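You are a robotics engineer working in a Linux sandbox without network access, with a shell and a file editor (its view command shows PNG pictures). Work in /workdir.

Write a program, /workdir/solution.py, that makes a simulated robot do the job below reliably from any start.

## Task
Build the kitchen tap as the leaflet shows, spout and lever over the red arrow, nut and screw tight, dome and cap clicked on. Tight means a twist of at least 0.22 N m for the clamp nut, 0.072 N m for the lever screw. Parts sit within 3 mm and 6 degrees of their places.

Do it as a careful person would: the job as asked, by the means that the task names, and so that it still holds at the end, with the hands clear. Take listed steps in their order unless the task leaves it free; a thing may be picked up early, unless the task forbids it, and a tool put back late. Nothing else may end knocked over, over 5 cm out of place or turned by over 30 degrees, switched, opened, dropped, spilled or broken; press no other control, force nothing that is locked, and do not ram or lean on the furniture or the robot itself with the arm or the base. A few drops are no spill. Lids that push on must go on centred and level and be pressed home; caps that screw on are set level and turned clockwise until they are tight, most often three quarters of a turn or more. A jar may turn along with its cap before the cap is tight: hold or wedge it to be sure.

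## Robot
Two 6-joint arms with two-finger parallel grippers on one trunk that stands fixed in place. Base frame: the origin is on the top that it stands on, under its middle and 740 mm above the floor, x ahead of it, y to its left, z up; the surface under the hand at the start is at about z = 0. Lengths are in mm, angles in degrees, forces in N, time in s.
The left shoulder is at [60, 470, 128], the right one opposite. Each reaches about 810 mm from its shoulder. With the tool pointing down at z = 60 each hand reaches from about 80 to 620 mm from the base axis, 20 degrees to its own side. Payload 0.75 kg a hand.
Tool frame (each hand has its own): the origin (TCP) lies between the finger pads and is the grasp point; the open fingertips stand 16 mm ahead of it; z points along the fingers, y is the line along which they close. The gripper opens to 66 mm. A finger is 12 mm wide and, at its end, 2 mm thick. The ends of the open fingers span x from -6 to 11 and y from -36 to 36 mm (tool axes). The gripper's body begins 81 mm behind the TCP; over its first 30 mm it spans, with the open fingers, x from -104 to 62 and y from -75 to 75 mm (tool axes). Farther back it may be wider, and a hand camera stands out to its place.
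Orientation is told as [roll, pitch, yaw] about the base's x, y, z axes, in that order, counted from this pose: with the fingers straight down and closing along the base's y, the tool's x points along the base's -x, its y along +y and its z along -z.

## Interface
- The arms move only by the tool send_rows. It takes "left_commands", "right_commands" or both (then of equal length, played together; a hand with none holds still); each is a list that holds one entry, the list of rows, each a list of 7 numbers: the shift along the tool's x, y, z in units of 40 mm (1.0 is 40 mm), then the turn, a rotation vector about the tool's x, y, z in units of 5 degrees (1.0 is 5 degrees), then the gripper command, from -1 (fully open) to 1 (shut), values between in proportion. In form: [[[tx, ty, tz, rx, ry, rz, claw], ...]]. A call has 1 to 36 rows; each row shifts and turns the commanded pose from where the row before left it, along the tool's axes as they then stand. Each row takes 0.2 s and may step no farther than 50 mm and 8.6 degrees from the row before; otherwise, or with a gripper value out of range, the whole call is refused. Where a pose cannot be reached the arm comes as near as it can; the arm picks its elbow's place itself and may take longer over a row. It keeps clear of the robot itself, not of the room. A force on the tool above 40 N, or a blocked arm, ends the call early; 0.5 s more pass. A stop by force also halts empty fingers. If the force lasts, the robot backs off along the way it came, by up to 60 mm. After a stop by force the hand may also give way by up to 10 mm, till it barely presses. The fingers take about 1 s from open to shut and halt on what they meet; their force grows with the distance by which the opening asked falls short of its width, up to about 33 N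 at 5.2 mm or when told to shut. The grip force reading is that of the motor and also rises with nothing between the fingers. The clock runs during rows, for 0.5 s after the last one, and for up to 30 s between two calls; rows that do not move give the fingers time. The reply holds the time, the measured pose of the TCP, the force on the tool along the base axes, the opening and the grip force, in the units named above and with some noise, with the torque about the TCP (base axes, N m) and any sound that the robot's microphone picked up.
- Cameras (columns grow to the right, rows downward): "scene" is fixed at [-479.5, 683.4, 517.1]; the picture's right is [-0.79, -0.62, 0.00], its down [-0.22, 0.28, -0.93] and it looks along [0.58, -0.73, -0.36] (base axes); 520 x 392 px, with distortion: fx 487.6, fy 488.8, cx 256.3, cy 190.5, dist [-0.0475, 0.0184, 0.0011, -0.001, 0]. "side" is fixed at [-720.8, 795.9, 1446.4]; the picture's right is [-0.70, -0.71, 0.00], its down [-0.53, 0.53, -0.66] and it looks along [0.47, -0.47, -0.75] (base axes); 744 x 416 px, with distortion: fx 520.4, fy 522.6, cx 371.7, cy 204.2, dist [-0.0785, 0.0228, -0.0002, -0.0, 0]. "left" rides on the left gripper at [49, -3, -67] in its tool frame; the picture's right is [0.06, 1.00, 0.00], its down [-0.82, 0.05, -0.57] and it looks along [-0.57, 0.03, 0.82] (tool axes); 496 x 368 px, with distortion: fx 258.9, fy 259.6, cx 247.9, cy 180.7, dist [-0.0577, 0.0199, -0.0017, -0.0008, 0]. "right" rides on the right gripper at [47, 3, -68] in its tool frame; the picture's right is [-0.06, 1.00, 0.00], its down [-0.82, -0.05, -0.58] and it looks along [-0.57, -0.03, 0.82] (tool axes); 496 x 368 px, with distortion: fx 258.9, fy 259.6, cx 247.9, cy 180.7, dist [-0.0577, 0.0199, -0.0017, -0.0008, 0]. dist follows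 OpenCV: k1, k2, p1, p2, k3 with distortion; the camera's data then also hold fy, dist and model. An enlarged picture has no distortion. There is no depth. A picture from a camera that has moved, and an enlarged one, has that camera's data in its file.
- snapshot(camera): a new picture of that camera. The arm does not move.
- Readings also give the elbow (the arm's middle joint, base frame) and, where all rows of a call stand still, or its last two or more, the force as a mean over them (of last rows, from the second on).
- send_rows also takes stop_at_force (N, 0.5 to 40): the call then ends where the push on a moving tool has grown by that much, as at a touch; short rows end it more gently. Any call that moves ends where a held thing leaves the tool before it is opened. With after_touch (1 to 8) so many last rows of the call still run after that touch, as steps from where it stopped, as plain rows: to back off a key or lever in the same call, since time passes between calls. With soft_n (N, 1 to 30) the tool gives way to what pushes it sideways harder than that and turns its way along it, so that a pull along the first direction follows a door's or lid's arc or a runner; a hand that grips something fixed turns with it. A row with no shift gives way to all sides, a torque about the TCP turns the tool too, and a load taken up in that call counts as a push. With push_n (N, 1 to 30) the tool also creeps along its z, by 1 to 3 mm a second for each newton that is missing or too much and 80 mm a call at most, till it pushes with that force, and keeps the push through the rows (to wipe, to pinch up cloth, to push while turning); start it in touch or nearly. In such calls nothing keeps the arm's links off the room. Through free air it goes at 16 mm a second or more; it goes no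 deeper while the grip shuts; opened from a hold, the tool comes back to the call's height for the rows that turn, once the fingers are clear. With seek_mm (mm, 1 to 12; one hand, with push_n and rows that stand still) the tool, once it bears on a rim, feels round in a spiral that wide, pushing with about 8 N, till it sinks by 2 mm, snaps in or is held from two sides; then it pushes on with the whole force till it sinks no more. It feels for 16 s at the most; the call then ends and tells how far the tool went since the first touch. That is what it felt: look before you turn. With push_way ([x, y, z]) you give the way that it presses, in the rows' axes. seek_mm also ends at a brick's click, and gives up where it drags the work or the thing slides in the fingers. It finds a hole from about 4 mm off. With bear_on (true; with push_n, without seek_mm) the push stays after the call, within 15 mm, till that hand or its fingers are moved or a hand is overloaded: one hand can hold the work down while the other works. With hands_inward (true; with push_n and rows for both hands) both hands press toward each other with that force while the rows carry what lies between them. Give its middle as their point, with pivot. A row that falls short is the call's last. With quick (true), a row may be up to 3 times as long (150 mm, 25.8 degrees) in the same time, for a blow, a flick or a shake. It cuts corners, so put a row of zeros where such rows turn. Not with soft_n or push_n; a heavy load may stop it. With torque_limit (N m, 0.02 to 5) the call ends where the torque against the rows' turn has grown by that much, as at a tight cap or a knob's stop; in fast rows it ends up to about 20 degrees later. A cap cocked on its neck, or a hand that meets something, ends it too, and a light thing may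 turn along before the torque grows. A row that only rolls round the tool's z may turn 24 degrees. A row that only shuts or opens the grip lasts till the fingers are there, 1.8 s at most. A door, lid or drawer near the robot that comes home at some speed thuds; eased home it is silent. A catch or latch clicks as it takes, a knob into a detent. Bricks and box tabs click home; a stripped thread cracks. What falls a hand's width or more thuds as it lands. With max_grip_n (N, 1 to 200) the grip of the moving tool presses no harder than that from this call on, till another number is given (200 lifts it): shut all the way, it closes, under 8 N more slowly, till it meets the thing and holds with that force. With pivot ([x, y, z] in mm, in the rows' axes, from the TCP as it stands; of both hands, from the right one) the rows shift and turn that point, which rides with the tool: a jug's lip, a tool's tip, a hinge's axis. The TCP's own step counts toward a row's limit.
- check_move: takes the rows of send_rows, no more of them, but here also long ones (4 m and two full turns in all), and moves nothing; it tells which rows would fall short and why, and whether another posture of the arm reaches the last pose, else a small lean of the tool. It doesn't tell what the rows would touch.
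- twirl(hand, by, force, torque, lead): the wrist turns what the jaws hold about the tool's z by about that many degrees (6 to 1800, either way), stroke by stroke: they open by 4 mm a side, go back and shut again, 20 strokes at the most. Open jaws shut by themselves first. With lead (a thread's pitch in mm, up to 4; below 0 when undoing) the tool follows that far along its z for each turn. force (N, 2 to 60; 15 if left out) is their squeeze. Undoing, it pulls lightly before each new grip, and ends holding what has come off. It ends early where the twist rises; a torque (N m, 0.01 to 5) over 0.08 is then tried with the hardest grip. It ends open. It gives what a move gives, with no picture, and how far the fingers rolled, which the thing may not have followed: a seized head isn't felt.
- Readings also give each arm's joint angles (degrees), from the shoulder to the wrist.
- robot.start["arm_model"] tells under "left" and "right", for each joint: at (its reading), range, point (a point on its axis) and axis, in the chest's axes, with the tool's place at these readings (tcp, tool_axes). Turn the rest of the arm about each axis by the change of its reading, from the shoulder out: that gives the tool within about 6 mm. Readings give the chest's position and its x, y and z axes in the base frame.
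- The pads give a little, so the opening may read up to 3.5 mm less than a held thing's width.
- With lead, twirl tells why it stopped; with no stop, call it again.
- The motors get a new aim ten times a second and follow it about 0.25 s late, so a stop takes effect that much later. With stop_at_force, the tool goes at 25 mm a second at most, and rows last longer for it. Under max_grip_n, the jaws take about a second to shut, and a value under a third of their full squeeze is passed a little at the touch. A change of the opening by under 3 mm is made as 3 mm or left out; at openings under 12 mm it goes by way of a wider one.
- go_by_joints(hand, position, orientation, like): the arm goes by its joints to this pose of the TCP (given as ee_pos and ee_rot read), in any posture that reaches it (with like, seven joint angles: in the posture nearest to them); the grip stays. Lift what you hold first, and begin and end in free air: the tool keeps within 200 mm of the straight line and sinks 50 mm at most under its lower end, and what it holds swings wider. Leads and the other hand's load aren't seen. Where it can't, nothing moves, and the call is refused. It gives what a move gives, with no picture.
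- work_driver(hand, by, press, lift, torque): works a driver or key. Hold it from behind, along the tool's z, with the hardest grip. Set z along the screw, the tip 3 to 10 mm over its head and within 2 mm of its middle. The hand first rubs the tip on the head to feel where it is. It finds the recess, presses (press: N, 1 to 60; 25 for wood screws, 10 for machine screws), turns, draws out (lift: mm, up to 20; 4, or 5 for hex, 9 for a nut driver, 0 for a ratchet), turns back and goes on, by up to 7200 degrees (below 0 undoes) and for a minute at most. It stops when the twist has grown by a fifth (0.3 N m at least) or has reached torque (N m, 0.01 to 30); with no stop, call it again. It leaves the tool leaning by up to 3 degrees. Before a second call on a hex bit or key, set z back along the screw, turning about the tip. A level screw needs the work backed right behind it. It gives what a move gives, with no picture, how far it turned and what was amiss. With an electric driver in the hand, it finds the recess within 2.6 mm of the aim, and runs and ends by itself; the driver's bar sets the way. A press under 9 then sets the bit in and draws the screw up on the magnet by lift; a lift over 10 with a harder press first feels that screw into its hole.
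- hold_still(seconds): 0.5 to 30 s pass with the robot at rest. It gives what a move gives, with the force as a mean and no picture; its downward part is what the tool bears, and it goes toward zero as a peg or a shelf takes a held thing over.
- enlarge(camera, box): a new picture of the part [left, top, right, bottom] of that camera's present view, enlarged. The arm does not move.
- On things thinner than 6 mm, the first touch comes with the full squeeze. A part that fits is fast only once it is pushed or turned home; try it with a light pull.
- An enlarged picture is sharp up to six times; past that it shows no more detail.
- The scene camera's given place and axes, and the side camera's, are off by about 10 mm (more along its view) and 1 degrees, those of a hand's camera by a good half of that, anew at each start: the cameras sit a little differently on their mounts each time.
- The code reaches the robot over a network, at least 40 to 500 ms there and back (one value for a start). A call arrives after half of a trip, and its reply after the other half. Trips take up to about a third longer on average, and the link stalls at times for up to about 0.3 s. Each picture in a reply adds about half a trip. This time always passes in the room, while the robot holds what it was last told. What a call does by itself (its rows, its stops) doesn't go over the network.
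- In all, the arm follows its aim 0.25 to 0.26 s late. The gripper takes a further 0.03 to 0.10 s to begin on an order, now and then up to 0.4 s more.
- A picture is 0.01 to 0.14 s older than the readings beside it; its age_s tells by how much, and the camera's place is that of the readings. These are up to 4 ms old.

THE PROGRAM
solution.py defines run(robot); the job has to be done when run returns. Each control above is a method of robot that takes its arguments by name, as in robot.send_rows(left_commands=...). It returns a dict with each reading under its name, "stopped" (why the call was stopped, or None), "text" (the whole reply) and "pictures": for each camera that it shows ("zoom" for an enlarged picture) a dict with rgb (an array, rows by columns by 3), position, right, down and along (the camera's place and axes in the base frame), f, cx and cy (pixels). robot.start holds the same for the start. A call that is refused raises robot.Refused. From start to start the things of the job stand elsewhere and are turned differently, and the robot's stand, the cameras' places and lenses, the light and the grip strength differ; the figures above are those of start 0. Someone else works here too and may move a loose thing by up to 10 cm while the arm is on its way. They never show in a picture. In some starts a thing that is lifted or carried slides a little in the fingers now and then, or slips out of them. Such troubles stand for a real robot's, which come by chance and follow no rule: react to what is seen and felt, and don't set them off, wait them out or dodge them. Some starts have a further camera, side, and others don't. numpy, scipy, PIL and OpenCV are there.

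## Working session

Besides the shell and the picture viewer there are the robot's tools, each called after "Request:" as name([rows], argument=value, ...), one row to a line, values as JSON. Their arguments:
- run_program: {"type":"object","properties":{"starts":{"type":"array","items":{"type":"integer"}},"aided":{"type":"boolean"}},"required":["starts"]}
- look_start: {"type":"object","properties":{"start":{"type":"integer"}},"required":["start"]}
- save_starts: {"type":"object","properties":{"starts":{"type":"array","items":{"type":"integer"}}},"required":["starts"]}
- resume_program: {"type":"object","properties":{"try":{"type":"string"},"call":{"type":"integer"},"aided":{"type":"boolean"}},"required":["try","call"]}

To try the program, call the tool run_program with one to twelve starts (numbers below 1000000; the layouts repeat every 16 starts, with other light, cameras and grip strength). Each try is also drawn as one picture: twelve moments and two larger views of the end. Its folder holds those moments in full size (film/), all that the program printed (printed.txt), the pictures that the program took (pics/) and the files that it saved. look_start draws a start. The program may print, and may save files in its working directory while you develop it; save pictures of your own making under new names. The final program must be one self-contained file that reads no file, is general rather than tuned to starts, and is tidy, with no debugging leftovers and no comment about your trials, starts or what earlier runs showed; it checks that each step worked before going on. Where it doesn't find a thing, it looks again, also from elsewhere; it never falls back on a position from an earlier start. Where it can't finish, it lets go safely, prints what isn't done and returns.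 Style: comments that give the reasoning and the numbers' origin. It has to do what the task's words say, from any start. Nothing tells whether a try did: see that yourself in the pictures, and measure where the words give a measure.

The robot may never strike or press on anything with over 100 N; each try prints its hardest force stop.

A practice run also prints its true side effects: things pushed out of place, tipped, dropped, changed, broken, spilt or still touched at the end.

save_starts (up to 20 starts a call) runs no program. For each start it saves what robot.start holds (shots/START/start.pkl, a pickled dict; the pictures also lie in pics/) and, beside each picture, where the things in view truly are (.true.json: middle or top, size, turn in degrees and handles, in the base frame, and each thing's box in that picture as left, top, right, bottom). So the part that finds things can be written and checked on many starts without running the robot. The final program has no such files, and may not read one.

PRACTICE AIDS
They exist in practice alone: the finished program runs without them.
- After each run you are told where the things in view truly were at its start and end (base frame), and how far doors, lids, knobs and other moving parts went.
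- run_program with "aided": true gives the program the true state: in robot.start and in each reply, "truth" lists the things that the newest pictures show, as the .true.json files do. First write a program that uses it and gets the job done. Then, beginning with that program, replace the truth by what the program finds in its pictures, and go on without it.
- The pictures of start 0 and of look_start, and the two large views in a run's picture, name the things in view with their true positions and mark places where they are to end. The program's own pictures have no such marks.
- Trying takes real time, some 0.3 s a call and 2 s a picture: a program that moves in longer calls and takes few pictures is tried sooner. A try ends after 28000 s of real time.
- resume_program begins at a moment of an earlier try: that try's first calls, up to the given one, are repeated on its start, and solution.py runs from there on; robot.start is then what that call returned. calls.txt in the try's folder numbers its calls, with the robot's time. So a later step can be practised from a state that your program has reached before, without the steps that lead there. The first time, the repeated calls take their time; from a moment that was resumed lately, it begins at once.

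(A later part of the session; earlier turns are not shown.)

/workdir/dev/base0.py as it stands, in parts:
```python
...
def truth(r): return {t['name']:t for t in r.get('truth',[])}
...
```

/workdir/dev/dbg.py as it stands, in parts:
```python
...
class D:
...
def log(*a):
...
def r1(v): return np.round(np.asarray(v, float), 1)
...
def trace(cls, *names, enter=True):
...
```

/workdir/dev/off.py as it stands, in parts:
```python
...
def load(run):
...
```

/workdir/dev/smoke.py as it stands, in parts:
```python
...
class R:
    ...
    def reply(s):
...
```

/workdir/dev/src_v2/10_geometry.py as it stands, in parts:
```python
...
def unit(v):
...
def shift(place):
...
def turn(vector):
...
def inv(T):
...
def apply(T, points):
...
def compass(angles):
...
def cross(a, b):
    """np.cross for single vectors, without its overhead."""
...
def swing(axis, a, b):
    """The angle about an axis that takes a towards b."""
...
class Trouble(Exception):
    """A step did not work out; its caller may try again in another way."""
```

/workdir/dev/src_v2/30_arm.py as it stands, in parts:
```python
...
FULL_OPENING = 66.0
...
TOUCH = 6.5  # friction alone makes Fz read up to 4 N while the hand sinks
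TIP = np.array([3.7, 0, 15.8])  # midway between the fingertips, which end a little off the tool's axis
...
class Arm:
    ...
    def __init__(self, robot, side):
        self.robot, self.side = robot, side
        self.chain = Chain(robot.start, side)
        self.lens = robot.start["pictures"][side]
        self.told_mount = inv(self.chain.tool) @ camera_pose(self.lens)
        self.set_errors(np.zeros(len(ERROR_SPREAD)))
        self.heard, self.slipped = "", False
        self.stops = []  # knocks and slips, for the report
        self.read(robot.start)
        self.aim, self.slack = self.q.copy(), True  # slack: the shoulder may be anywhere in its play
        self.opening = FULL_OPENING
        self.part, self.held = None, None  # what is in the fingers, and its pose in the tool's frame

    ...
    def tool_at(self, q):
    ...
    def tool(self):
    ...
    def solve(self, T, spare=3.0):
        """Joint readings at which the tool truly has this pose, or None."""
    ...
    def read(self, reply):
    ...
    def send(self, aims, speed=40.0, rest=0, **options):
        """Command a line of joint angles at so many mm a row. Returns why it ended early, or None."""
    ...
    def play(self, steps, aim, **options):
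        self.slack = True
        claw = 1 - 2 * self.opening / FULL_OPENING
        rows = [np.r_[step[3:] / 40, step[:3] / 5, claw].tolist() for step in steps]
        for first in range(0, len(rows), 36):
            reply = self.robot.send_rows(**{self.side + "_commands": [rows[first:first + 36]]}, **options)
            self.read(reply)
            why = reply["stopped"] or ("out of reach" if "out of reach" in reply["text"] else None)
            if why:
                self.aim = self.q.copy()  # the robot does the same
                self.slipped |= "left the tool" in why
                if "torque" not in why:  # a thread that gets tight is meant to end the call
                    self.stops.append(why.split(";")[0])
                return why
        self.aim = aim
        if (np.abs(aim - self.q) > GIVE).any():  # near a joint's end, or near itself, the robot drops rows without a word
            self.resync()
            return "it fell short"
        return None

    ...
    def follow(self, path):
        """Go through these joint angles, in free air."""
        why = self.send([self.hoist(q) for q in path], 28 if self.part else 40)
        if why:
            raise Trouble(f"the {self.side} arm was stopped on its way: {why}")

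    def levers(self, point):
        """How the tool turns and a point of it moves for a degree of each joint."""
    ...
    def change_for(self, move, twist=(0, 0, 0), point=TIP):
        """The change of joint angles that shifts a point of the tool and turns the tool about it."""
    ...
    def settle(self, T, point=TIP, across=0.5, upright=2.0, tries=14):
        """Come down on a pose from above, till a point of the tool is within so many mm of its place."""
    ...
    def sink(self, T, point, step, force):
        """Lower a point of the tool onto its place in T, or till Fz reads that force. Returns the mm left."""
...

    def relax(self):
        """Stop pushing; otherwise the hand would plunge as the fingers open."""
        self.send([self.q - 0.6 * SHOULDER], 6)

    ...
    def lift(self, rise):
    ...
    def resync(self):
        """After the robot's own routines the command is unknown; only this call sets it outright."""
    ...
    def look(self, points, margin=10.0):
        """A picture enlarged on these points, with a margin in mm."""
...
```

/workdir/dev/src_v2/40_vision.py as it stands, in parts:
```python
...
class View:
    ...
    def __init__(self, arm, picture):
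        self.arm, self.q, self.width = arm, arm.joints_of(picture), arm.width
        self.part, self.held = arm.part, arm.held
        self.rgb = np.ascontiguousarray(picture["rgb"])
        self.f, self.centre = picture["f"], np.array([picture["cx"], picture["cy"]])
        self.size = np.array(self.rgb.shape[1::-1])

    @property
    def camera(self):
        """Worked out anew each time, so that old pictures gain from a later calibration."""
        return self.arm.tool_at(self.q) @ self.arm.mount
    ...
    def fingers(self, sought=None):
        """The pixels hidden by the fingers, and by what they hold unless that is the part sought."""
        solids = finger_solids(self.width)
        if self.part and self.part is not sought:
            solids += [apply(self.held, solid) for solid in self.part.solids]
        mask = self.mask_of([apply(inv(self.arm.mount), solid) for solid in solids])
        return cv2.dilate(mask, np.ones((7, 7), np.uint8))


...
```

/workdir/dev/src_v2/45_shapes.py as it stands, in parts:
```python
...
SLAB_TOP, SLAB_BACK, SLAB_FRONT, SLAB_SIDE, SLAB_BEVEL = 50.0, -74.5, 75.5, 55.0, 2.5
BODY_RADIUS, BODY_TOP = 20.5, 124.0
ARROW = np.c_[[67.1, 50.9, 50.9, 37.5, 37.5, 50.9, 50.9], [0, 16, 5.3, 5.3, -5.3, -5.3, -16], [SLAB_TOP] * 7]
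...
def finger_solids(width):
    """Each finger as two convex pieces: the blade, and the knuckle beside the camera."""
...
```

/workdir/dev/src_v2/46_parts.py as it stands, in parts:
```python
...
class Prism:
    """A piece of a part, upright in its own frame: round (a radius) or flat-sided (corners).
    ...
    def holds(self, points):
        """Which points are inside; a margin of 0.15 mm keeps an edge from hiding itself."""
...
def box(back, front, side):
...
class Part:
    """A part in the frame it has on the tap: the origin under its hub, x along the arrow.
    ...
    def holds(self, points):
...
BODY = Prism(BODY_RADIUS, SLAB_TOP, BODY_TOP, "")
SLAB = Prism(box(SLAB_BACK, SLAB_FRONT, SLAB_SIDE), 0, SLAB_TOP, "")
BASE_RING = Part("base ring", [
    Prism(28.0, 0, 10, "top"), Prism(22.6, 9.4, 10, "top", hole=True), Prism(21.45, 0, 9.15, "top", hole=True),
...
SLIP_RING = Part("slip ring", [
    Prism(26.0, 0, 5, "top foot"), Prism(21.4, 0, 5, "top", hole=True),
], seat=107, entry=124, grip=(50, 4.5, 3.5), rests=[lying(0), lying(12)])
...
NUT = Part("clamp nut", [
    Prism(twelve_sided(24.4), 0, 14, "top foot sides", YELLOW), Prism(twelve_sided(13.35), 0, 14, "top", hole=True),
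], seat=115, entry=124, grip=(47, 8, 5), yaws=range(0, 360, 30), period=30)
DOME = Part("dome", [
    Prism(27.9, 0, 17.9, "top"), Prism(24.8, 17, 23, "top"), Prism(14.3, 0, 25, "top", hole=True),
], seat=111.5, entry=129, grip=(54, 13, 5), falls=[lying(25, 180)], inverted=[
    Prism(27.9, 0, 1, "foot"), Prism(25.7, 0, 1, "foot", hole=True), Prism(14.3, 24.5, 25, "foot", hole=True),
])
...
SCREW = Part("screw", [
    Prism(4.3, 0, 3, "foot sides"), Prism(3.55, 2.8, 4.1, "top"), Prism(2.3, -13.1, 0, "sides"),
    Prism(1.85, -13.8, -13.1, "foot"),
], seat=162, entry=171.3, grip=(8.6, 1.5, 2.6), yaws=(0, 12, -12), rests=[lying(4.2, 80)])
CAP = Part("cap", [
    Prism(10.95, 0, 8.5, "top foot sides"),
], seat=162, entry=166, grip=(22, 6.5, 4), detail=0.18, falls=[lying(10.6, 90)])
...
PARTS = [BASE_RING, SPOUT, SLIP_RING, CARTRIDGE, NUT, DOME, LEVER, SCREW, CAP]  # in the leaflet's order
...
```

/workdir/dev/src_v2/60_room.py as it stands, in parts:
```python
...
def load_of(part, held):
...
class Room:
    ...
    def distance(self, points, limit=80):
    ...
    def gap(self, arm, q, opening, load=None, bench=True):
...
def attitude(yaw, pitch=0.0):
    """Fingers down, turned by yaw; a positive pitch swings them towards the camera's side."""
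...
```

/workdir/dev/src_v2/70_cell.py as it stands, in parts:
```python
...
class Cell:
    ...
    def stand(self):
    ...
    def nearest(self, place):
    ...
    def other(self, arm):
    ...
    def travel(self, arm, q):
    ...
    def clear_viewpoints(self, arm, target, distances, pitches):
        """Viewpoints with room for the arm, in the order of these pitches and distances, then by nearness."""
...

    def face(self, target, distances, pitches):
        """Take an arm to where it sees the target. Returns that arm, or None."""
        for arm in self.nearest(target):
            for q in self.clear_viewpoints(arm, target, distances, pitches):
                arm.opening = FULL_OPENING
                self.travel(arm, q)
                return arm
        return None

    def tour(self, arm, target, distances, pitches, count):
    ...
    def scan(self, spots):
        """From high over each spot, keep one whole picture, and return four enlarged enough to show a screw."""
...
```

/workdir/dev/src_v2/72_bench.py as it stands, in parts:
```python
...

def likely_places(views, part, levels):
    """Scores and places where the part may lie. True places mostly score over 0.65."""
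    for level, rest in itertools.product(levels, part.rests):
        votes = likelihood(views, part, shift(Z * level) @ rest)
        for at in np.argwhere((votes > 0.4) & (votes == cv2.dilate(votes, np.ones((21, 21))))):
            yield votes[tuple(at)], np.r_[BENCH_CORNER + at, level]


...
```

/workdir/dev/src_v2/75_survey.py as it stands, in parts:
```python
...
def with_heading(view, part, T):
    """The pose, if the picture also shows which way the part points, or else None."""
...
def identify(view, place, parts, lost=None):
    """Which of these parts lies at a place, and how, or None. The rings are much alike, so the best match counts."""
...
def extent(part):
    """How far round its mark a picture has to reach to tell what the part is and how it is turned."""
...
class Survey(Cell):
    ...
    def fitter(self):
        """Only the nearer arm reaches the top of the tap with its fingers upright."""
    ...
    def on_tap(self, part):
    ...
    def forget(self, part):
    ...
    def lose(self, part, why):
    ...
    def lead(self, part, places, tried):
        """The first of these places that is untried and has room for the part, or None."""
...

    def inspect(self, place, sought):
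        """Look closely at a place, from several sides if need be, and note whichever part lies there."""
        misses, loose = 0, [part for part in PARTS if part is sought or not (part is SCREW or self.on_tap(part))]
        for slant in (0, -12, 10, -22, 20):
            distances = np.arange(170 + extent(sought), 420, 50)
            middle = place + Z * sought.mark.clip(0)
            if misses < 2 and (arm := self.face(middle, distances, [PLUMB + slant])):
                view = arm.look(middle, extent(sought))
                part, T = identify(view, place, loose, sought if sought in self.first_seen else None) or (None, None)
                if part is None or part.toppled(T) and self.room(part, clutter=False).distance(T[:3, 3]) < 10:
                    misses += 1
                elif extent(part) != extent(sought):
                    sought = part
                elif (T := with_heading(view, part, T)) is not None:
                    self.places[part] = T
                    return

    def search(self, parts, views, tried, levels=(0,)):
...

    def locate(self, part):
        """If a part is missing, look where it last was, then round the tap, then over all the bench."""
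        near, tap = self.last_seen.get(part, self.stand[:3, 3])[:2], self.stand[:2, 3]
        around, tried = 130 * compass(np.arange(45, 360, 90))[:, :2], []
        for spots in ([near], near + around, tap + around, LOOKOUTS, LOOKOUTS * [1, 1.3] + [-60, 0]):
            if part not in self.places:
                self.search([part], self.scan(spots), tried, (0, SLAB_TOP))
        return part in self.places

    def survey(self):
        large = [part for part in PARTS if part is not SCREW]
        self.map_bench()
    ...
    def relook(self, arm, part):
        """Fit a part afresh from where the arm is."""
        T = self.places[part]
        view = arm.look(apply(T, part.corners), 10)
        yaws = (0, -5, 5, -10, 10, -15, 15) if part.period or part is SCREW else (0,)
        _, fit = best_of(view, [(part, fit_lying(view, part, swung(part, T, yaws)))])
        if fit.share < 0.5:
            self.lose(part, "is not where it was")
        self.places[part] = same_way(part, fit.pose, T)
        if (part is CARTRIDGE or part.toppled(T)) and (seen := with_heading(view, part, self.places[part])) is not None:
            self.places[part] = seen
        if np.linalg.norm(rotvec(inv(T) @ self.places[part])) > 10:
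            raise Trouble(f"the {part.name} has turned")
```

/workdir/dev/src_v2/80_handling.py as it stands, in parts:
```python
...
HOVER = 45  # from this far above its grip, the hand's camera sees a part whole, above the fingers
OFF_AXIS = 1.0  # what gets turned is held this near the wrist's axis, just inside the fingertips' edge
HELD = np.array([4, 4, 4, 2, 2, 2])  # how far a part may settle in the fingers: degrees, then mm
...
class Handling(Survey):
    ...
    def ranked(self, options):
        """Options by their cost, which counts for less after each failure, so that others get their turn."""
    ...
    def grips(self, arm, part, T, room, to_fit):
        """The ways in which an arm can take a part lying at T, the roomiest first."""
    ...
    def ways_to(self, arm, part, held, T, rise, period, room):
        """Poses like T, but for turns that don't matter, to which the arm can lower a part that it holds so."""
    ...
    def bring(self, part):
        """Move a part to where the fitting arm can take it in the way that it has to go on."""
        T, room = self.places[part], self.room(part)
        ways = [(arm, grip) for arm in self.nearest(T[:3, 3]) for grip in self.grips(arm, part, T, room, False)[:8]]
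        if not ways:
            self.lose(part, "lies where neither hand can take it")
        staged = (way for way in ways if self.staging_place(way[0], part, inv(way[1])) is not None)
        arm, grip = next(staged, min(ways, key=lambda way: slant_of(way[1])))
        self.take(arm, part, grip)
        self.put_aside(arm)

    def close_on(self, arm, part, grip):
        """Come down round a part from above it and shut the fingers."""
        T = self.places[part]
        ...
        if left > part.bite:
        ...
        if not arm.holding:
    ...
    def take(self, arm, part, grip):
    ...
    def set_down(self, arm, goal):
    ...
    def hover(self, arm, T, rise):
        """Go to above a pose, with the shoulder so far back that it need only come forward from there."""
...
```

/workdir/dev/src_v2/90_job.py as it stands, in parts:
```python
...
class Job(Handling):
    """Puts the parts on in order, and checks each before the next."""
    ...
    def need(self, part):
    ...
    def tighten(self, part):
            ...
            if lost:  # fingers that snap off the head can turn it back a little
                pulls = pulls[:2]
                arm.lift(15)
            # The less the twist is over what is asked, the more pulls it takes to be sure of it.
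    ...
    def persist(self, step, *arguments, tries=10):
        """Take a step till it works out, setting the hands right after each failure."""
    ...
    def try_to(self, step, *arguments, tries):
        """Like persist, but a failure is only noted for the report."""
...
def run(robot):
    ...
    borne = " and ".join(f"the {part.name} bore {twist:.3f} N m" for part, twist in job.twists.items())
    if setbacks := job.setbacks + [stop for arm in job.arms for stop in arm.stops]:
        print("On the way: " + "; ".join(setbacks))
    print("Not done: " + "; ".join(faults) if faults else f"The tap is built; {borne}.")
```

```bash
cd /workdir && cat dev/aid.py dev/tr.py dev/x5.py dev/x10.py dev/mkres.py dev/ds.py
```

```text
NAMES = {'base ring': (BASE_RING, (0, 0, 5)), 'tap spout': (SPOUT, (83, 0, 42.5)), 'slip ring': (SLIP_RING, (0, 0, 2.7)), 'tap cartridge': (CARTRIDGE, (-1.5, 0, 33)),
         'clamp nut': (NUT, (0, 0, 7)), 'dome cover': (DOME, (0, 0, 12.3)), 'tap lever': (LEVER, (33, 0, 9)), 'lever screw': (SCREW, (0, 0, -5)), 'lever cap': (CAP, (0, 0, 5.2))}
def true_pose(t): return shift(t['centre']) @ turn(Z * (t['yaw'] + 180)) @ turn(Y * t['tilt']) @ shift(-np.array(NAMES[t['name']][1], float))
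def refresh(c):
    c.robot.snapshot(camera='scene'); D.views.append(dict(side='scene', clock=D.clock))
    for n, (p, _) in NAMES.items():
        if p not in c.fitted and n in D.truth: c.places[p] = true_pose(D.truth[n])
def tr(part):
    t = [D.truth.get(n) for n, (p, _) in NAMES.items() if p is part][0]
    return t and (t['centre'], wrap(t['yaw'] + 180), t['tilt'], t['foot_top_z'])
def aided_survey(c):
    for n, (p, _) in NAMES.items():
        if n in D.truth: c.places[p] = true_pose(D.truth[n])
    d = np.array(D.truth['cross screwdriver']['centre']) * [1, 1, 0]; t = D.truth['leaflet']; s = c.stand[:3, 3]
    leaf = grid(np.arange(-210, 211, 8), 0, np.arange(0, 266, 8)); leaf[:, 1] = -97 + leaf[:, 2] * 0.5
    c.clutter = np.vstack([apply(shift(np.array(t['centre']) * [1, 1, 0]) @ turn(Z * t['yaw']), leaf), Prism(20, 0, 212, '').skin() + d, Prism(box(-22, 22, 45), 0, 70, '').skin() + d,
        Prism(box(-22, 22, 45), 0, 25, '').skin() + d + [0, 45, 0], Prism(box(-20, 20, 20), 0, 52, '').skin() + s + [65, 350, 0], Prism(box(-14, 14, 28), 0, 10, '').skin() + s + [-60, 260, 0]])
def peek(c, point=None, r=70):
    """the fixed scene camera, enlarged on the tap"""
    p = c.robot.start['pictures']['scene']; d = (apply(c.stand, Z * 130) if point is None else point) - p['position']; z = d @ p['along']
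    u = np.array([p['cx'] + p['f'] * (d @ p['right']) / z, p['cy'] + p['f'] * (d @ p['down']) / z]); h = max(r * p['f'] / z, 33) * np.array([1.33, 1]); S = np.array(p['rgb'].shape[1::-1])
    u = np.clip(u, h, S - h); c.robot.enlarge(camera='scene', box=[int(v) for v in (*(u - h), *(u + h))]); D.views.append(dict(side='scene', clock=D.clock)); log('peek', len(D.views) - 1)
def quick_scan():
    def scan(self, arm, spots):
        for spot in spots:
            self.travel(arm, next(self.clear_viewpoints(arm, np.r_[spot, 0], (365, 400), (24, 16)))); self.overviews.append(arm.picture((0, 0), (1, 1)))
    Cell.scan = scan
trace(Job, 'take', 'bring', 'set_down', 'let_go', 'put_on', 'tighten', 'straddle', 'pull_tight', 'recover', 'locate', 'tamp', 'align')
trace(Arm, 'press')
_poise = Arm.poise
def poise(self, T, point):
    n = D.calls; _poise(self, T, point); m = self.miss(T, point); log('poise', r1(apply(T, point)[2]), 'n', D.calls - n, 'miss', r1(m[0]), r1(m[1]), 'F', np.round(self.force))
Arm.poise = poise
_grip = Arm.grip
def grip(self, *a, **k): _grip(self, *a, **k); log('grip', r1(a), k.get('max_grip_n', ''), 'w', self.width, 'F', np.round(self.force), 'tip', r1(apply(self.tool, TIP * Z)))
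Arm.grip = grip
_sink = Arm.sink
def sink(self, T, point, step, force):
    n = D.calls; r = _sink(self, T, point, step, force); m = self.miss(T, point)
    log('sink', r1(apply(T, point)[2]), 'n', D.calls - n, 'miss', r1(m[0]), r1(m[1]), 'F', np.round(self.force)); return r
Arm.sink = sink
_roll = Arm.roll
def roll(self, a, *b, **k):
    r = _roll(self, a, *b, **k); log('roll' if abs(a) > 5 else '. [roll]', r1(a), 'q6', r1(self.q[5]), 'tw', round(self.twist, 3), 'tip', r1(apply(self.tool, TIP * Z) - D.cell.stand[:3, 3]), 'F', np.round(self.force), 'w', self.width); return r
Arm.roll = roll
_ch = Handling.check_hold
def check_hold(self, arm):
    h = arm.held; r = _ch(self, arm); log('hold change', r1(to_six(inv(h) @ arm.held)), 'w', arm.width, 'true', tr(arm.part)); return r
Handling.check_hold = check_hold
_measure = Job.measure
def measure(self, part):
    try: r = _measure(self, part); log('RESULT', part.name, ps(r), tr(part), self.fitter.heard); return r
    except Trouble: log('RESULT', part.name, 'none', tr(part)); raise
Job.measure = measure
_install = Job.install
def install(self, part): log('=====', part.name, tr(part), f'#{D.calls}'); return _install(self, part)
Job.install = install
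trace(Job, 'inspect', 'search', 'survey', 'relook', 'point', 'bearing', 'put_aside', 'clear_away', 'map_bench', 'stand_back')
D.quiet = 0
_log = log
def log(*a):
    if not (D.quiet and str(a[0]).startswith('fit v')): _log(*a)
_bo, _fl, _wh, _id = best_of, fit_lying, with_heading, identify
def fit_lying(*a):
    D.quiet += 1
    try: return _fl(*a)
    finally: D.quiet -= 1
def best_of(view, fits):
    D.quiet += 1
    try: p, f = _bo(view, fits)
    finally: D.quiet -= 1
    D.views[view.index]['fits'] = [(p.name, f.pose, f.share, f.count)]
    log(f'BEST v{view.index}', p.name, short(f), 'mark', r1(apply(f.pose, p.mark)), 'true', tr(p), [(q.name[:4], round(float(g.share), 2)) for q, g in sorted(fits, key=lambda i: -i[1].share)[:3]])
    return p, f
def with_heading(view, part, T):
    D.quiet += 1
    try: r = _wh(view, part, T)
    finally: D.quiet -= 1
    if part.period == 360: log('heading', short(r))
    return r
_lg = Job.let_go
def let_go(c, arm, *a):
    if D.truth and arm.part in (SCREW, CAP) and arm.tool[2, 3] > 100: arm.look([apply(c.stand, Z * 168)], 22); log('pic', len(D.views) - 1, tr(arm.part))
    _lg(c, arm, *a)
Job.let_go = let_go
_st = Job.straddle
def straddle(c, part, T):
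    _st(c, part, T)
    if D.truth and part is SCREW: c.fitter.look([c.home(part)[:3, 3] + Z * 5], 25); log('pic', len(D.views) - 1, tr(part))
Job.straddle = straddle
def main(robot):
    real_run(robot); log('FINAL', [tr(p) for p in (SPOUT, LEVER, SCREW, CAP)], {p.name: round(float(t), 3) for p, t in D.cell.twists.items()}, D.cell.faults)
import re, pickle
def run(robot):
    data = []
    for side in ("left", "right"):
        arm = Arm(robot, side)
        ch = arm.chain
        sgn = -1 if side == "left" else 1
        for waist in ((40,) if side == "left" else (17, 80)):
            for z in (18, 40, 65, 100, 140):
                for pitch in (-24, -12, 0, 12):
                    for roll in range(-165, 166, 15 if side == "left" else 45):
                        d = compass(sgn * waist)
                        def P(r):
                            return shift(ch.shoulder * [1, 1, 0] + d * r + Z * z) @ turn(cross(Z, d) * -pitch) @ attitude(sgn * waist + roll)
                        poses = [ch.forward(arm.q), shift(Z * 100) @ shift(ch.shoulder * [1, 1, 0] + d * 300 + Z * 50) @ attitude(sgn * waist), shift(Z * 30) @ P(300)] + [P(r) for r in range(220, 90, -4)]
                        rows = [np.r_[s[3:] / 40, s[:3] / 5, -1].tolist() for s in (to_six(inv(a) @ b) for a, b in zip(poses, poses[1:]))]
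                        try:
                            t = robot.check_move(**{side + "_commands": [rows]})["text"]
                        except robot.Refused as e:
                            t = "REF " + str(e)
                        m = re.search(r"rows? (\d+)", t)
                        r = 220 - 4 * (int(m[1]) - 3) if m else None
                        data.append((side, waist, z, pitch, roll, r, t, None if r is None else P(r + 2)))
    pickle.dump(data, open("self.pkl", "wb"))
"""mkres.py RUN CALL -> dev/res.py: state to resume from"""
import sys,pickle,base64,zlib
run='/workdir/runs/'+sys.argv[1]; n=int(sys.argv[2])
L=pickle.load(open(run+'/log.pkl','rb')); S=pickle.load(open(run+'/state.pkl','rb'))
start={k:v for k,v in L[0][2].items() if k!='truth'}; truth={}
for _,_,r in L[:n+1]:
    for t in r.get('truth',[]): truth[t['name']]=t
last=[r for _,_,r in L[:n+1] if 'left_ee_pos' in r][-1]
st=dict(start=start,last={k:v for k,v in last.items() if k!='truth'},errors=S['errors'],stand=S['stand'],truth=truth,snap=S.get('snaps',{}).get(n+1),clutter=S['clutter'].astype('int16'))
open('/workdir/dev/res.py','w').write('import base64, zlib\nRES = pickle.loads(zlib.decompress(base64.b85decode(%r)))\n'%base64.b85encode(zlib.compress(pickle.dumps(st)))+'''
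def resumed(robot):
    robot.start = RES['start']; D.L[0] = ('start', {}, copy.deepcopy(RES['start']))
    for n, p in robot.start['pictures'].items(): p['rgb'] = np.zeros((392, 520, 3) if n == 'scene' else (368, 496, 3), np.uint8)
    c = Job(robot); D.truth = RES['truth'] | D.truth; c.calibration = Calibration(c.arms, RES['stand']); c.clutter = RES['clutter'].astype(float)
    for a in c.arms: a.set_errors(RES['errors'][a.side]); a.read(RES['last']); a.aim = a.q.copy(); a.opening = a.width
    s = RES['snap']; by = {p.name: p for p in PARTS}
    if s:
        for a in c.arms: a.aim, a.opening, p, a.held = s[a.side]; a.part = by.get(p)
        c.places = {by[n]: T for n, T in s['places'].items()}; c.done = [by[n] for n in s['done']]
    else:
        aided_survey(c)
        for a in c.arms: a.resync()
    return c
''')
print(L[n][0],L[n][2].get('clock'),bool(st['snap']))
"""survey dataset"""
from pv import *
exec(open('/workdir/dev/aid.py').read().split('def refresh')[0])
RUNS=sorted(glob.glob('/workdir/runs/023_*'))
def cell(run,cls=None):
    S,vs=views(run); c=(cls or Job)(S['robot']); c.arms=[S['arms']['left'],S['arms']['right']]
    c.calibration=Calibration(c.arms,S['stand']); c.overviews=[vs[i] for i in S['overviews'] if i<68]; c.details=[vs[i] for i in S['details']]
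    T={}
    for v in vs[:68]: T.update(getattr(v,'truth',{}))
    c.truth=T; c.true={p:true_pose(T[n]) for n,(p,_) in NAMES.items() if n in T}; c.centres={p:np.array(T[n]['centre']) for n,(p,_) in NAMES.items() if n in T}; c.vs=vs; c.name=run[-2:]
    return c
```

```bash
cd /workdir && sed -n 74,80p src/40_vision.py && grep -n "SLAB\b\|SLAB\." src/*.py && python3 - <<'E'
import glob,cv2,numpy as np,json
calls=[l.split() for l in open('runs/044_start206/calls.txt')]
en=[c for c in calls if c[3]=='enlarge']
pics=sorted(glob.glob('runs/044_start206/pics/*zoom*.png'),key=lambda f:int(f.split('/')[-1].split('_')[0]))
tiles=[]
for c,f in zip(en,pics):
    if int(c[0]) in (139,142,145,148,151,154):
        im=cv2.imread(f); j=json.load(open(f[:-3]+'json'))
        cv2.putText(im,f'#{c[0]} {f[-12:]} cam {np.round(j["position"])}',(5,20),0,.55,(0,0,255),2); tiles.append(cv2.resize(im,(620,460)))
cv2.imwrite('v/a.png',np.vstack([np.hstack(tiles[i:i+3]) for i in (0,3)]))
E
```

```text
            solids += [apply(self.held, solid) for solid in self.part.solids]
        mask = self.mask_of([apply(inv(self.arm.mount), solid) for solid in solids])
        return cv2.dilate(mask, np.ones((7, 7), np.uint8))


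class Outline:
    """Points along a thing's visible edges: place, direction, outward side and kind of edge."""
src/46_parts.py:126:SLAB = Prism(box(SLAB_BACK, SLAB_FRONT, SLAB_SIDE), 0, SLAB_TOP, "")
src/70_cell.py:57:            cloud = np.vstack([cloud, apply(self.stand, np.vstack([SLAB.skin() - 3 * Z, BODY.skin()]))])
src/70_cell.py:135:            view = arm.look(apply(self.stand, np.vstack([SLAB.hull[4:], BODY.hull])), 25 if good < 2 else 8)
src/75_survey.py:175:                + [apply(self.stand, piece.hull) for piece in (SLAB, BODY)])
src/75_survey.py:189:                    and SLAB.holds([(x, y, 1)])[0] == (level > 0) and math.hypot(x, y) > BODY_RADIUS + part.span / 2
```

View /workdir/v/a.png

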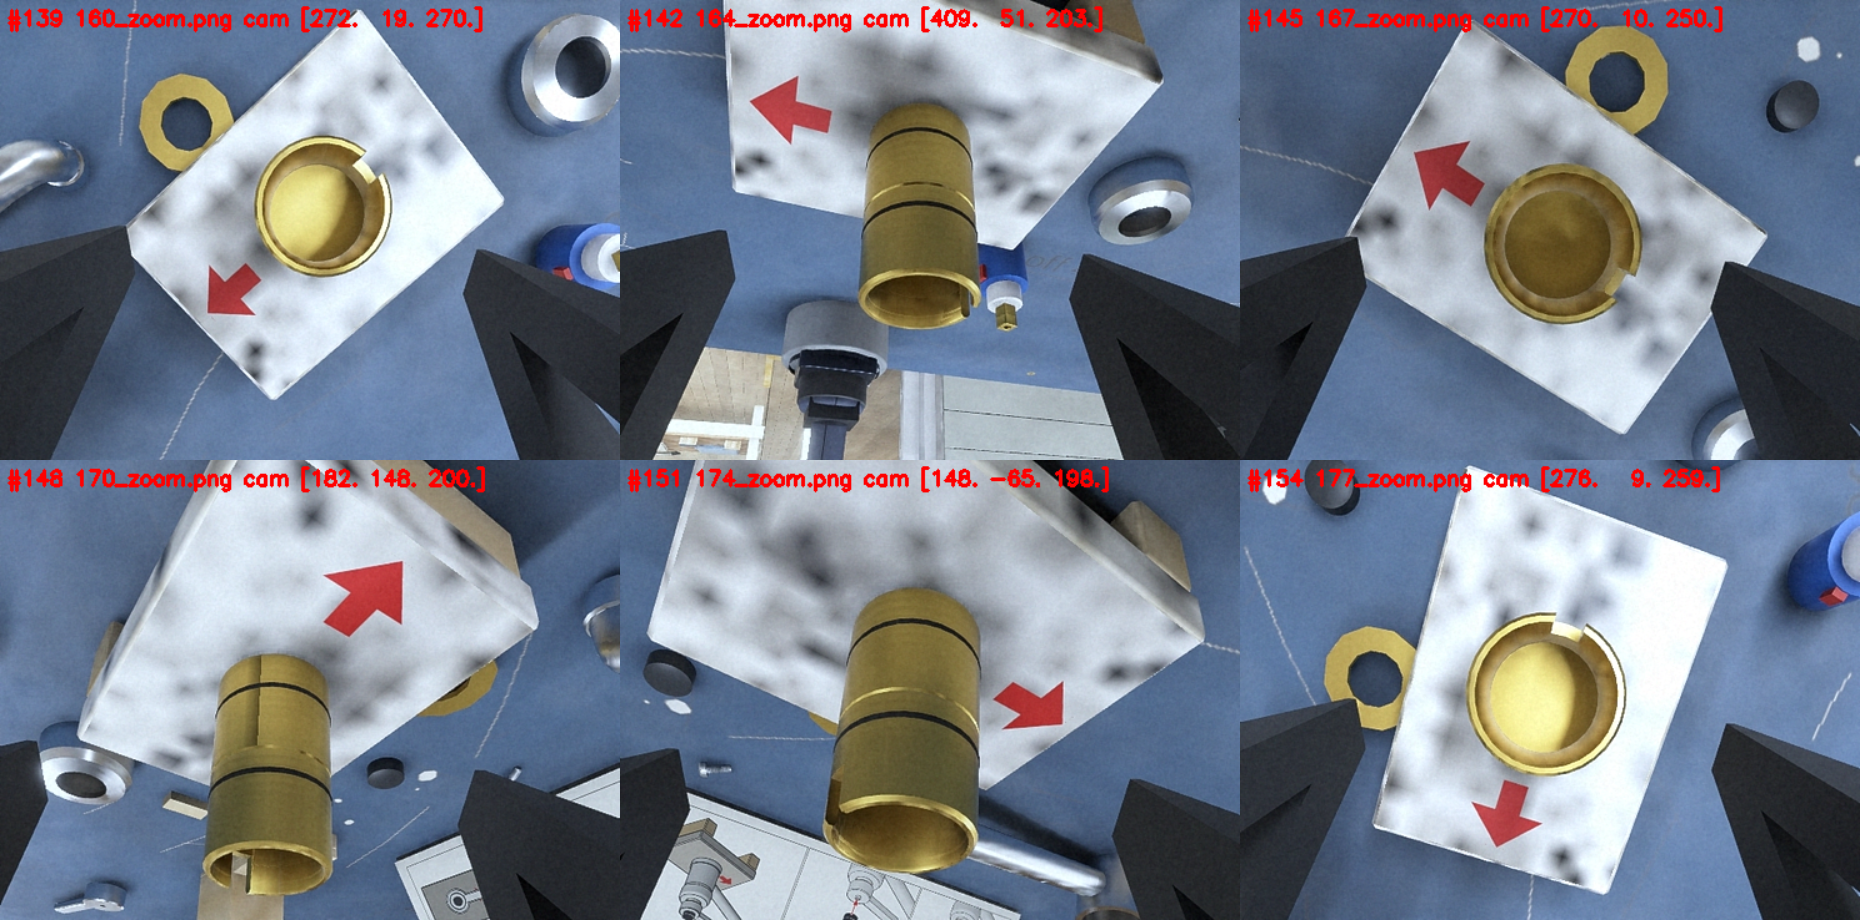

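```bash
cd /workdir && python3 - <<'E'
def sub(f,a,b):
    s=open('src/'+f).read(); assert s.count(a)==1,(f,a,s.count(a)); open('src/'+f,'w').write(s.replace(a,b))

# ---- report
sub('30_arm.py','''        self.stops = []  # knocks and slips, for the report
''','''        self.knocks = []
''')
sub('30_arm.py','''                if "torque" not in why:  # a thread that gets tight is meant to end the call
                    self.stops.append(why.split(";")[0])
''','''                if not any(harmless in why for harmless in ("left the tool", "torque", "out of reach")):
                    self.knocks.append(why)
''')
sub('30_arm.py','''            why = reply["stopped"] or ("out of reach" if "out of reach" in reply["text"] else None)
''','''            why = (reply["stopped"] or "out of reach" * ("out of reach" in reply["text"])).split(";")[0]
''')
sub('30_arm.py','''        if why:
            raise Trouble(f"the {self.side} arm was stopped on its way: {why}")
''','''        if why and self.part and self.slipped:
            raise Trouble(f"the {self.part.name} slipped out of the fingers")
        if why:
            raise Trouble(f"the {self.side} arm was stopped on its way: {why}")
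''')
sub('90_job.py','''                pulls = pulls[:2]
''','''                self.setbacks.append(f"the fingers slid off the {part.name}")
                pulls = pulls[:2]
''')
sub('90_job.py','''    if setbacks := job.setbacks + [stop for arm in job.arms for stop in arm.stops]:
        print("On the way: " + "; ".join(setbacks))
''','''    if setbacks := collections.Counter(job.setbacks + [knock for arm in job.arms for knock in arm.knocks]):
        print("On the way: " + "; ".join(f"{setback} ({count}x)" for setback, count in setbacks.items()))
''')

# ---- dragging
sub('30_arm.py','''    def relax(self):
''','''    def wipe(self, move):
        """Slide the tool level, while the robot keeps it bearing down lightly."""
        aims = [self.aim + self.change_for(move * share) for share in (0.25, 0.5, 0.75, 1)]
        self.send(aims, 3, push_n=4, push_way=(-self.tool[2, :3]).tolist())
        self.resync()

    def relax(self):
''')
sub('40_vision.py','''        self.size = np.array(self.rgb.shape[1::-1])

    @property
''','''        self.size = np.array(self.rgb.shape[1::-1])
        self.screens = []  # solids that stand between the camera and what is sought

    @property
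''')
sub('40_vision.py','''        """The pixels hidden by the fingers, and by what they hold unless that is the part sought."""
        solids = finger_solids(self.width)
''','''        """The pixels hidden by the fingers, by screens, and by what is held unless that is the part sought."""
        solids = finger_solids(self.width) + [apply(inv(self.arm.tool_at(self.q)), solid) for solid in self.screens]
''')
sub('45_shapes.py','''BODY_RADIUS, BODY_TOP =''','''GAP_SIDE, GAP_TOP = 50.0, 30.0  # the slab rests on a foot at each end, and is open beneath in between
BODY_RADIUS, BODY_TOP =''')
sub('46_parts.py','''BASE_RING = Part(''','''GAP = Prism(box(-GAP_SIDE, GAP_SIDE, SLAB_SIDE + 1), -1, GAP_TOP, "")
BASE_RING = Part(''')
sub('70_cell.py','''            cloud = np.vstack([cloud, apply(self.stand, np.vstack([SLAB.skin() - 3 * Z, BODY.skin()]))])
''','''            slab = SLAB.skin()[~GAP.holds(SLAB.skin())]
            cloud = np.vstack([cloud, apply(self.stand, np.vstack([slab - 3 * Z, BODY.skin()]))])
''')
sub('70_cell.py','''    def face(self, target, distances, pitches):
        """Take an arm to where it sees the target. Returns that arm, or None."""
        for arm in self.nearest(target):
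            for q in self.clear_viewpoints(arm, target, distances, pitches):
                arm.opening = FULL_OPENING
                self.travel(arm, q)
                return arm
        return None
''','''    def face(self, target, distances, pitches, side=None):
        """Take an arm to where it sees the target, from any side or about this one. Returns that arm, or None."""
        for arm in self.nearest(target):
            for q in self.clear_viewpoints(arm, target, distances, pitches):
                if side is None or unit(((arm.tool_at(q) @ arm.mount)[:3, 3] - target) * [1, 1, 0]) @ side > 0.85:
                    arm.opening = FULL_OPENING
                    self.travel(arm, q)
                    return arm
        return None
''')
sub('75_survey.py','''    def locate(self, part):
        """If a part is missing, look where it last was, then round the tap, then over all the bench."""
''','''    def screens(self, part, T):
        """The slab, if a part at T is so low that it can get under it."""
        plate = np.maximum(SLAB.hull, [-np.inf, -np.inf, GAP_TOP])
        return [apply(self.stand, plate)] * bool(apply(T, part.corners)[:, 2].max() < GAP_TOP)

    def peer_under(self, part, edge):
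        """Look at the foot of one edge of the slab from outside, since from above the slab hides it."""
        middle, outward = apply(self.stand, edge), self.stand[:3, :3] @ unit(edge)
        if not (arm := self.face(middle, (200, 240, 280), (-25, -15, -5, 5), outward)):
            return
        leads = sorted(likely_places([arm.look(middle, 75)], part, (0,), 0.25), key=lambda lead: -lead[0])
        places = [place for _, place in leads if abs((place - middle) @ outward) < 35 and math.dist(place, middle) < 85]
        for place in places[:3]:
            view = arm.look(place, extent(part))
            view.screens = self.screens(part, part.rests[0])
            found, T = identify(view, place, self.loose(part)) or (None, None)
            if found is part and (T := with_heading(view, part, T)) is not None:
                self.places[part] = T
                return

    def locate(self, part):
        """If a part is missing, look where it last was, round the tap, over all the bench, and under the slab."""
''')
sub('75_survey.py','''                self.search([part], self.scan(spots), tried, (0, SLAB_TOP))
''','''                self.search([part], self.scan(spots), tried, (0, SLAB_TOP))
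        for edge in (Y * SLAB_SIDE, -Y * SLAB_SIDE, X * SLAB_FRONT, X * SLAB_BACK):
            if part not in self.places:
                self.peer_under(part, edge)
''')
sub('75_survey.py','''    def inspect(self, place, sought):
        """Look closely at a place, from several sides if need be, and note whichever part lies there."""
        misses, loose = 0, [part for part in PARTS if part is sought or not (part is SCREW or self.on_tap(part))]
''','''    def loose(self, sought):
        """The part that is sought, and those that could be taken for it."""
        return [part for part in PARTS if part is sought or not (part is SCREW or self.on_tap(part))]

    def inspect(self, place, sought):
        """Look closely at a place, from several sides if need be, and note whichever part lies there."""
        misses, loose = 0, self.loose(sought)
''')
sub('75_survey.py','''        view = arm.look(apply(T, part.corners), 10)
''','''        view = arm.look(apply(T, part.corners), 10)
        view.screens = self.screens(part, T)
''')
sub('72_bench.py','def likely_places(views, part, levels):','def likely_places(views, part, levels, least=0.4):')
sub('72_bench.py','(votes > 0.4) & (votes == cv2.dilate(votes, np.ones((21, 21))))','(votes > least) & (votes == cv2.dilate(votes, np.ones((21, 21))))')
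sub('80_handling.py','''        if not ways:
            self.lose(part, "lies where neither hand can take it")
''','''        if not ways:
            return self.drag_clear(part)
''')
sub('80_handling.py','''    def close_on(self, arm, part, grip):
''','''    def ways_out(self, part, room):
        """The directions in which a part can slide into the open without meeting anything, the best first."""
        body, options = load_of(part, self.places[part]), []
        for way in compass(np.arange(0, 360, 15)):
            gaps = np.array([room.distance(body + way * far, 30).min() for far in np.linspace(0, DRAG, 15)])
            if gaps.min() > min(gaps[0] - 1, 4) and not GAP.holds(apply(inv(self.stand), body + way * DRAG)).any():
                reach = min(math.dist(body.mean(0) + way * DRAG, arm.chain.shoulder) for arm in self.arms)
                options.append((max(0, reach - 520) / 4 - gaps[7:].mean(), way))
        return self.ranked(options)

    def drag_clear(self, part):
        """Where the fingers cannot get round a part, set their shut tips on its edge and draw it out."""
        room, skin = self.room(part), apply(self.places[part], part.skin)
        for way, slant in itertools.product(self.ways_out(part, room), (15, 0, 30)):
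            edge = skin[skin @ (way + Z) > (skin @ (way + Z)).max() - 0.5].mean(0) - way * 2.5
            for arm, yaw in itertools.product(self.nearest(edge), swing(Z, X, way) + np.array([90, -90])):
                T = shift(edge) @ turn(cross(Z, way) * slant) @ attitude(yaw) @ shift(-TIP)
                path = [arm.solve(shift(move) @ T, 6) for move in (Z * HOVER, Z * 20, Z, way * DRAG / 2, way * DRAG)]
                if all(q is not None and abs(q[3]) < 80 and room.gap(arm, q, 0, bench=False) > 2 for q in path):
                    self.forget(part)  # it has to be seen afresh, however far it comes along
                    arm.opening = 0
                    self.hover(arm, T, HOVER)
                    arm.settle(shift(Z * 8) @ T, across=0.8)
                    arm.sink(shift(-4 * Z) @ T, TIP, 2, TOUCH)
                    arm.wipe(way * DRAG)
                    return arm.lift(HOVER)
        self.lose(part, "lies where neither hand can take it")

    def close_on(self, arm, part, grip):
''')
sub('80_handling.py','''OFF_AXIS = 1.0''','''DRAG = 70  # this far takes the widest ring from under the slab's edge to a finger's width clear of it
OFF_AXIS = 1.0''')
E
cat > dev/x12.py <<'E'
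# test: push one part under the slab, then let the program get it back
trace(Job, 'drag_clear', 'peer_under'); trace(Arm, 'wipe')
CASES = {0: (SLIP_RING, 1, 0), 1: (BASE_RING, 1, 10), 2: (NUT, 1, 5), 3: (SLIP_RING, -1, 12), 4: (DOME, 1, 5), 5: (CAP, 1, -8), 6: (SLIP_RING, 1, 14), 7: (BASE_RING, -1, -2)}
def main(robot):
    c = Job(robot)
    c.persist(c.get_bearings, tries=2); c.persist(c.survey, tries=3)
    c.persist(c.calibrate, c.other(c.fitter), (190, 230), (0, 15, 30), 3)
    c.persist(c.calibrate, c.fitter, (170, 200), (-30, -12, 6, 24), 6)
    x = round(D.truth['leaflet']['centre'][0]), round(D.truth['leaflet']['centre'][1])
    k = min(range(8), key=lambda k: math.dist(x, [(508, 70), (651, 108), (625, 129), (606, 102), (611, 69), (638, 114), (616, 127), (588, 155)][k]))
    part, side, depth = CASES[k]
    def plant():
        c.need(part); T = c.places[part]; room = c.room(part)
        for s in (side, -side):
            out = c.stand[:3, 1] * s
            for along in (0, 15, -15):
                spot = apply(c.stand, Y * s * (SLAB_SIDE + 40) + X * along)
                if c.room(part).distance(spot + out * 5 + Z * 8) < part.span / 2 + 6: continue
                for arm in c.nearest(T[:3, 3]):
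                    for g in c.grips(arm, part, T, room, False)[:6]:
                        for goal in c.ways_to(arm, part, inv(g), shift(spot) @ part.rests[0], HOVER, 0, room)[:1]:
                            c.take(arm, part, g); c.set_down(arm, goal); c.forget(part); c.need(part); return out
        raise Trouble('cannot plant')
    out = c.persist(plant, tries=4)
    skin = apply(c.places[part], part.skin); room = c.room(part)
    edge = skin[skin @ (out + Z) > (skin @ (out + Z)).max() - 0.5].mean(0) - out * 2.5
    far = (c.places[part][:3, 3] - c.stand[:3, 3]) @ out - SLAB_SIDE + depth
    for slant, arm, yaw in itertools.product((15, 30, 22), c.nearest(edge), swing(Z, X, out) + np.array([90, -90])):
        T = shift(edge) @ turn(cross(Z, out) * slant) @ attitude(yaw) @ shift(-TIP)
        path = [arm.solve(shift(m) @ T, 6) for m in (Z * HOVER, Z, -out * far)]
        if all(q is not None and abs(q[3]) < 80 and room.gap(arm, q, 0, bench=False) > 1 for q in path):
            arm.opening = 0; c.hover(arm, T, HOVER); arm.settle(shift(Z * 8) @ T, across=0.8); arm.sink(shift(-4 * Z) @ T, TIP, 2, TOUCH)
            arm.wipe(-out * far); arm.lift(HOVER); break
    else: log('cannot push')
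    c.forget(part); log('=== PLANTED', part.name, f'#{D.calls}', r1(c.stand[:3, 3]))
    c.try_to(c.fetch, part, tries=3)
    print(part.name, 'held' if c.fitter.holding else 'NOT held', c.setbacks, c.faults)
E
python3 build.py dbg.py aid.py tr.py x5.py x12.py && python3 -c "
import sys; sys.path.insert(0,'dev'); import lib; print(lib.GAP.holds(lib.SLAB.skin()).sum(), len(lib.SLAB.skin()))"; cat dev/pv.py dev/off.py dev/s.sh; sed -n 60,85p src/10_geometry.py
```

```text
416 3344
"""pv.py cols scale RUN idx[r].. RUN idx.. -> v/a.png: pictures by view index, with their fits drawn"""
from ol import *
def views(run):
    S=pickle.load(open(run+'/state.pkl','rb')); L=pickle.load(open(run+'/log.pkl','rb'))
    for c,p in L[0][2]['pictures'].items(): p['rgb']=cv2.imread(f'{run}/pics/000_{c}.png')[:,:,::-1]
    rb=Dummy(); rb.start=L[0][2]; arms={s:Arm(rb,s) for s in('left','right')}
    for s,a in arms.items(): a.set_errors(S['errors'][s])
    files=sorted([f for f in glob.glob(run+'/pics/*.png') if not os.path.basename(f).startswith('000')],key=lambda f:int(os.path.basename(f).split('_')[0])); out=[]
    for d,f in zip(S['views'],files):
        v=View.__new__(View); v.__dict__.update(d); v.rgb=np.ascontiguousarray(cv2.imread(f)[:,:,::-1]); v.arm=arms.get(d['side']); v.part=BYNAME.get(d.get('part')); v.size=np.array(v.rgb.shape[1::-1]); v.index=len(out); v.file=f; out.append(v)
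    S['arms']=arms; S['robot']=rb
    return S,out
BYNAME={p.name:p for p in PARTS}
if __name__=='__main__':
    ims=[]
    if os.path.exists('v/a.png'): os.remove('v/a.png')
    for i in sys.argv[3:]:
        if '_' in i: S,vs=views('runs/'+i); run=i; continue
        v=vs[int(i.rstrip('r'))]; im=v.rgb[:,:,::-1].copy()
        for n,T,s,c in ([] if i.endswith('r') else sorted(getattr(v,'fits',[]),key=lambda f:-f[2]*f[3])[:1]):
            if n in BYNAME: draw(v,BYNAME[n].outline,T,hidden=v.fingers(BYNAME[n]),im=im)
        cv2.putText(im,f'{run[9:]}:{v.index} t{v.clock:.0f}',(3,14),0,.5,(0,0,255)); ims.append(cv2.resize(im,(496,368)))
    mont(ims,'v/a.png',int(sys.argv[1]),float(sys.argv[2]))
import pickle,glob,cv2,numpy as np,sys,os
sys.path.insert(0,'/workdir/dev'); sys.path.insert(0,'/workdir')
from base0 import *
from mont import mont
np.set_printoptions(precision=2,suppress=True,linewidth=200)
class V: pass
def load(run):
    L=pickle.load(open(run+'/log.pkl','rb'))
    files=sorted([f for f in glob.glob(run+'/pics/*.png') if not os.path.basename(f).startswith('000')],key=lambda f:int(os.path.basename(f).split('_')[0]))
    out=[]; last=L[0][2]; k=0; prev=last
    for n,kw,r in L[1:]:
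        if 'clock' in r: prev=last; last=r
        for c,p in r.get('pictures',{}).items():
            v=V(); v.file=files[k]; k+=1; v.rgb=cv2.imread(v.file)[:,:,::-1].copy(); v.side=kw['camera']; v.kind=c
            v.f=p['f']; v.c=np.array([p['cx'],p['cy']]); v.R=Rot.from_matrix(np.array([p['right'],p['down'],p['along']]).T).as_matrix(); v.p=np.array(p['position'])
            v.r=last; v.prev=prev; v.truth=truth(r); v.box=kw.get('box')
            if v.side in('left','right'):
                v.q=np.array(last[v.side+'_joint angles'])[Chain.J]; v.tp=np.array(last[v.side+'_ee_pos']); v.tR=rpy(last[v.side+'_ee_rot']); v.w=last[v.side+'_width']
            out.append(v)
    return L,out
def pr(v,X,R=None,p=None):
    d=(np.atleast_2d(X)-(v.p if p is None else p))@(v.R if R is None else R); return v.c+v.f*d[:,:2]/d[:,2:]
def ray(v,u,R=None): d=(v.R if R is None else R)@np.r_[(np.array(u)-v.c)/v.f,1]; return d/np.linalg.norm(d)
def onz(v,u,z): d=ray(v,u); return v.p+d*(z-v.p[2])/d[2]
def tri(vs,us):
    A=np.zeros((3,3)); b=np.zeros(3)
    for v,u in zip(vs,us): d=ray(v,u); M=np.eye(3)-np.outer(d,d); A+=M; b+=M@v.p
    return np.linalg.solve(A,b)
#!/bin/bash
# s.sh RUN from-regex to-regex [full]: section of the trace
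awk -v a="$2" -v b="$3" 'p==0 && $0~a {p=1} p==1 {print} p==1 && $0~b && !($0~a) {exit}' runs/$1/trace.txt | { if [ -z "$4" ]; then grep -v '^ *[0-9.]* *\. \['; else cat; fi; } | sed 's/  */ /g; s/\[ /[/g; s/ \]/]/g; s/\.0\([],)]\)/\1/g; s/\. / /g; s/\.\]/]/g; s/(the readings are from after the stop)//; s/the commanded pose is now the measured one//' | cut -c1-${W:-140}

def lean(T):
    return math.degrees(math.acos(np.clip(T[2, 2], -1, 1)))


def compass(angles):
    a = np.radians(angles)
    return np.stack([np.cos(a), np.sin(a), np.zeros_like(a)], -1)


def cross(a, b):
    """np.cross for single vectors, without its overhead."""
    return np.array([a[1] * b[2] - a[2] * b[1], a[2] * b[0] - a[0] * b[2], a[0] * b[1] - a[1] * b[0]])


def swing(axis, a, b):
    """The angle about an axis that takes a towards b."""
    return math.degrees(math.atan2(axis @ cross(a, b), a @ b - (a @ axis) * (b @ axis)))


def jacobian(function, x, step=1e-3):
    value = function(x)
    return value, np.array([(function(x + e * step) - value) / step for e in np.eye(len(x))]).T


DOWN = turn(180 * Y)  # the tool's orientation at roll, pitch, yaw = 0
```

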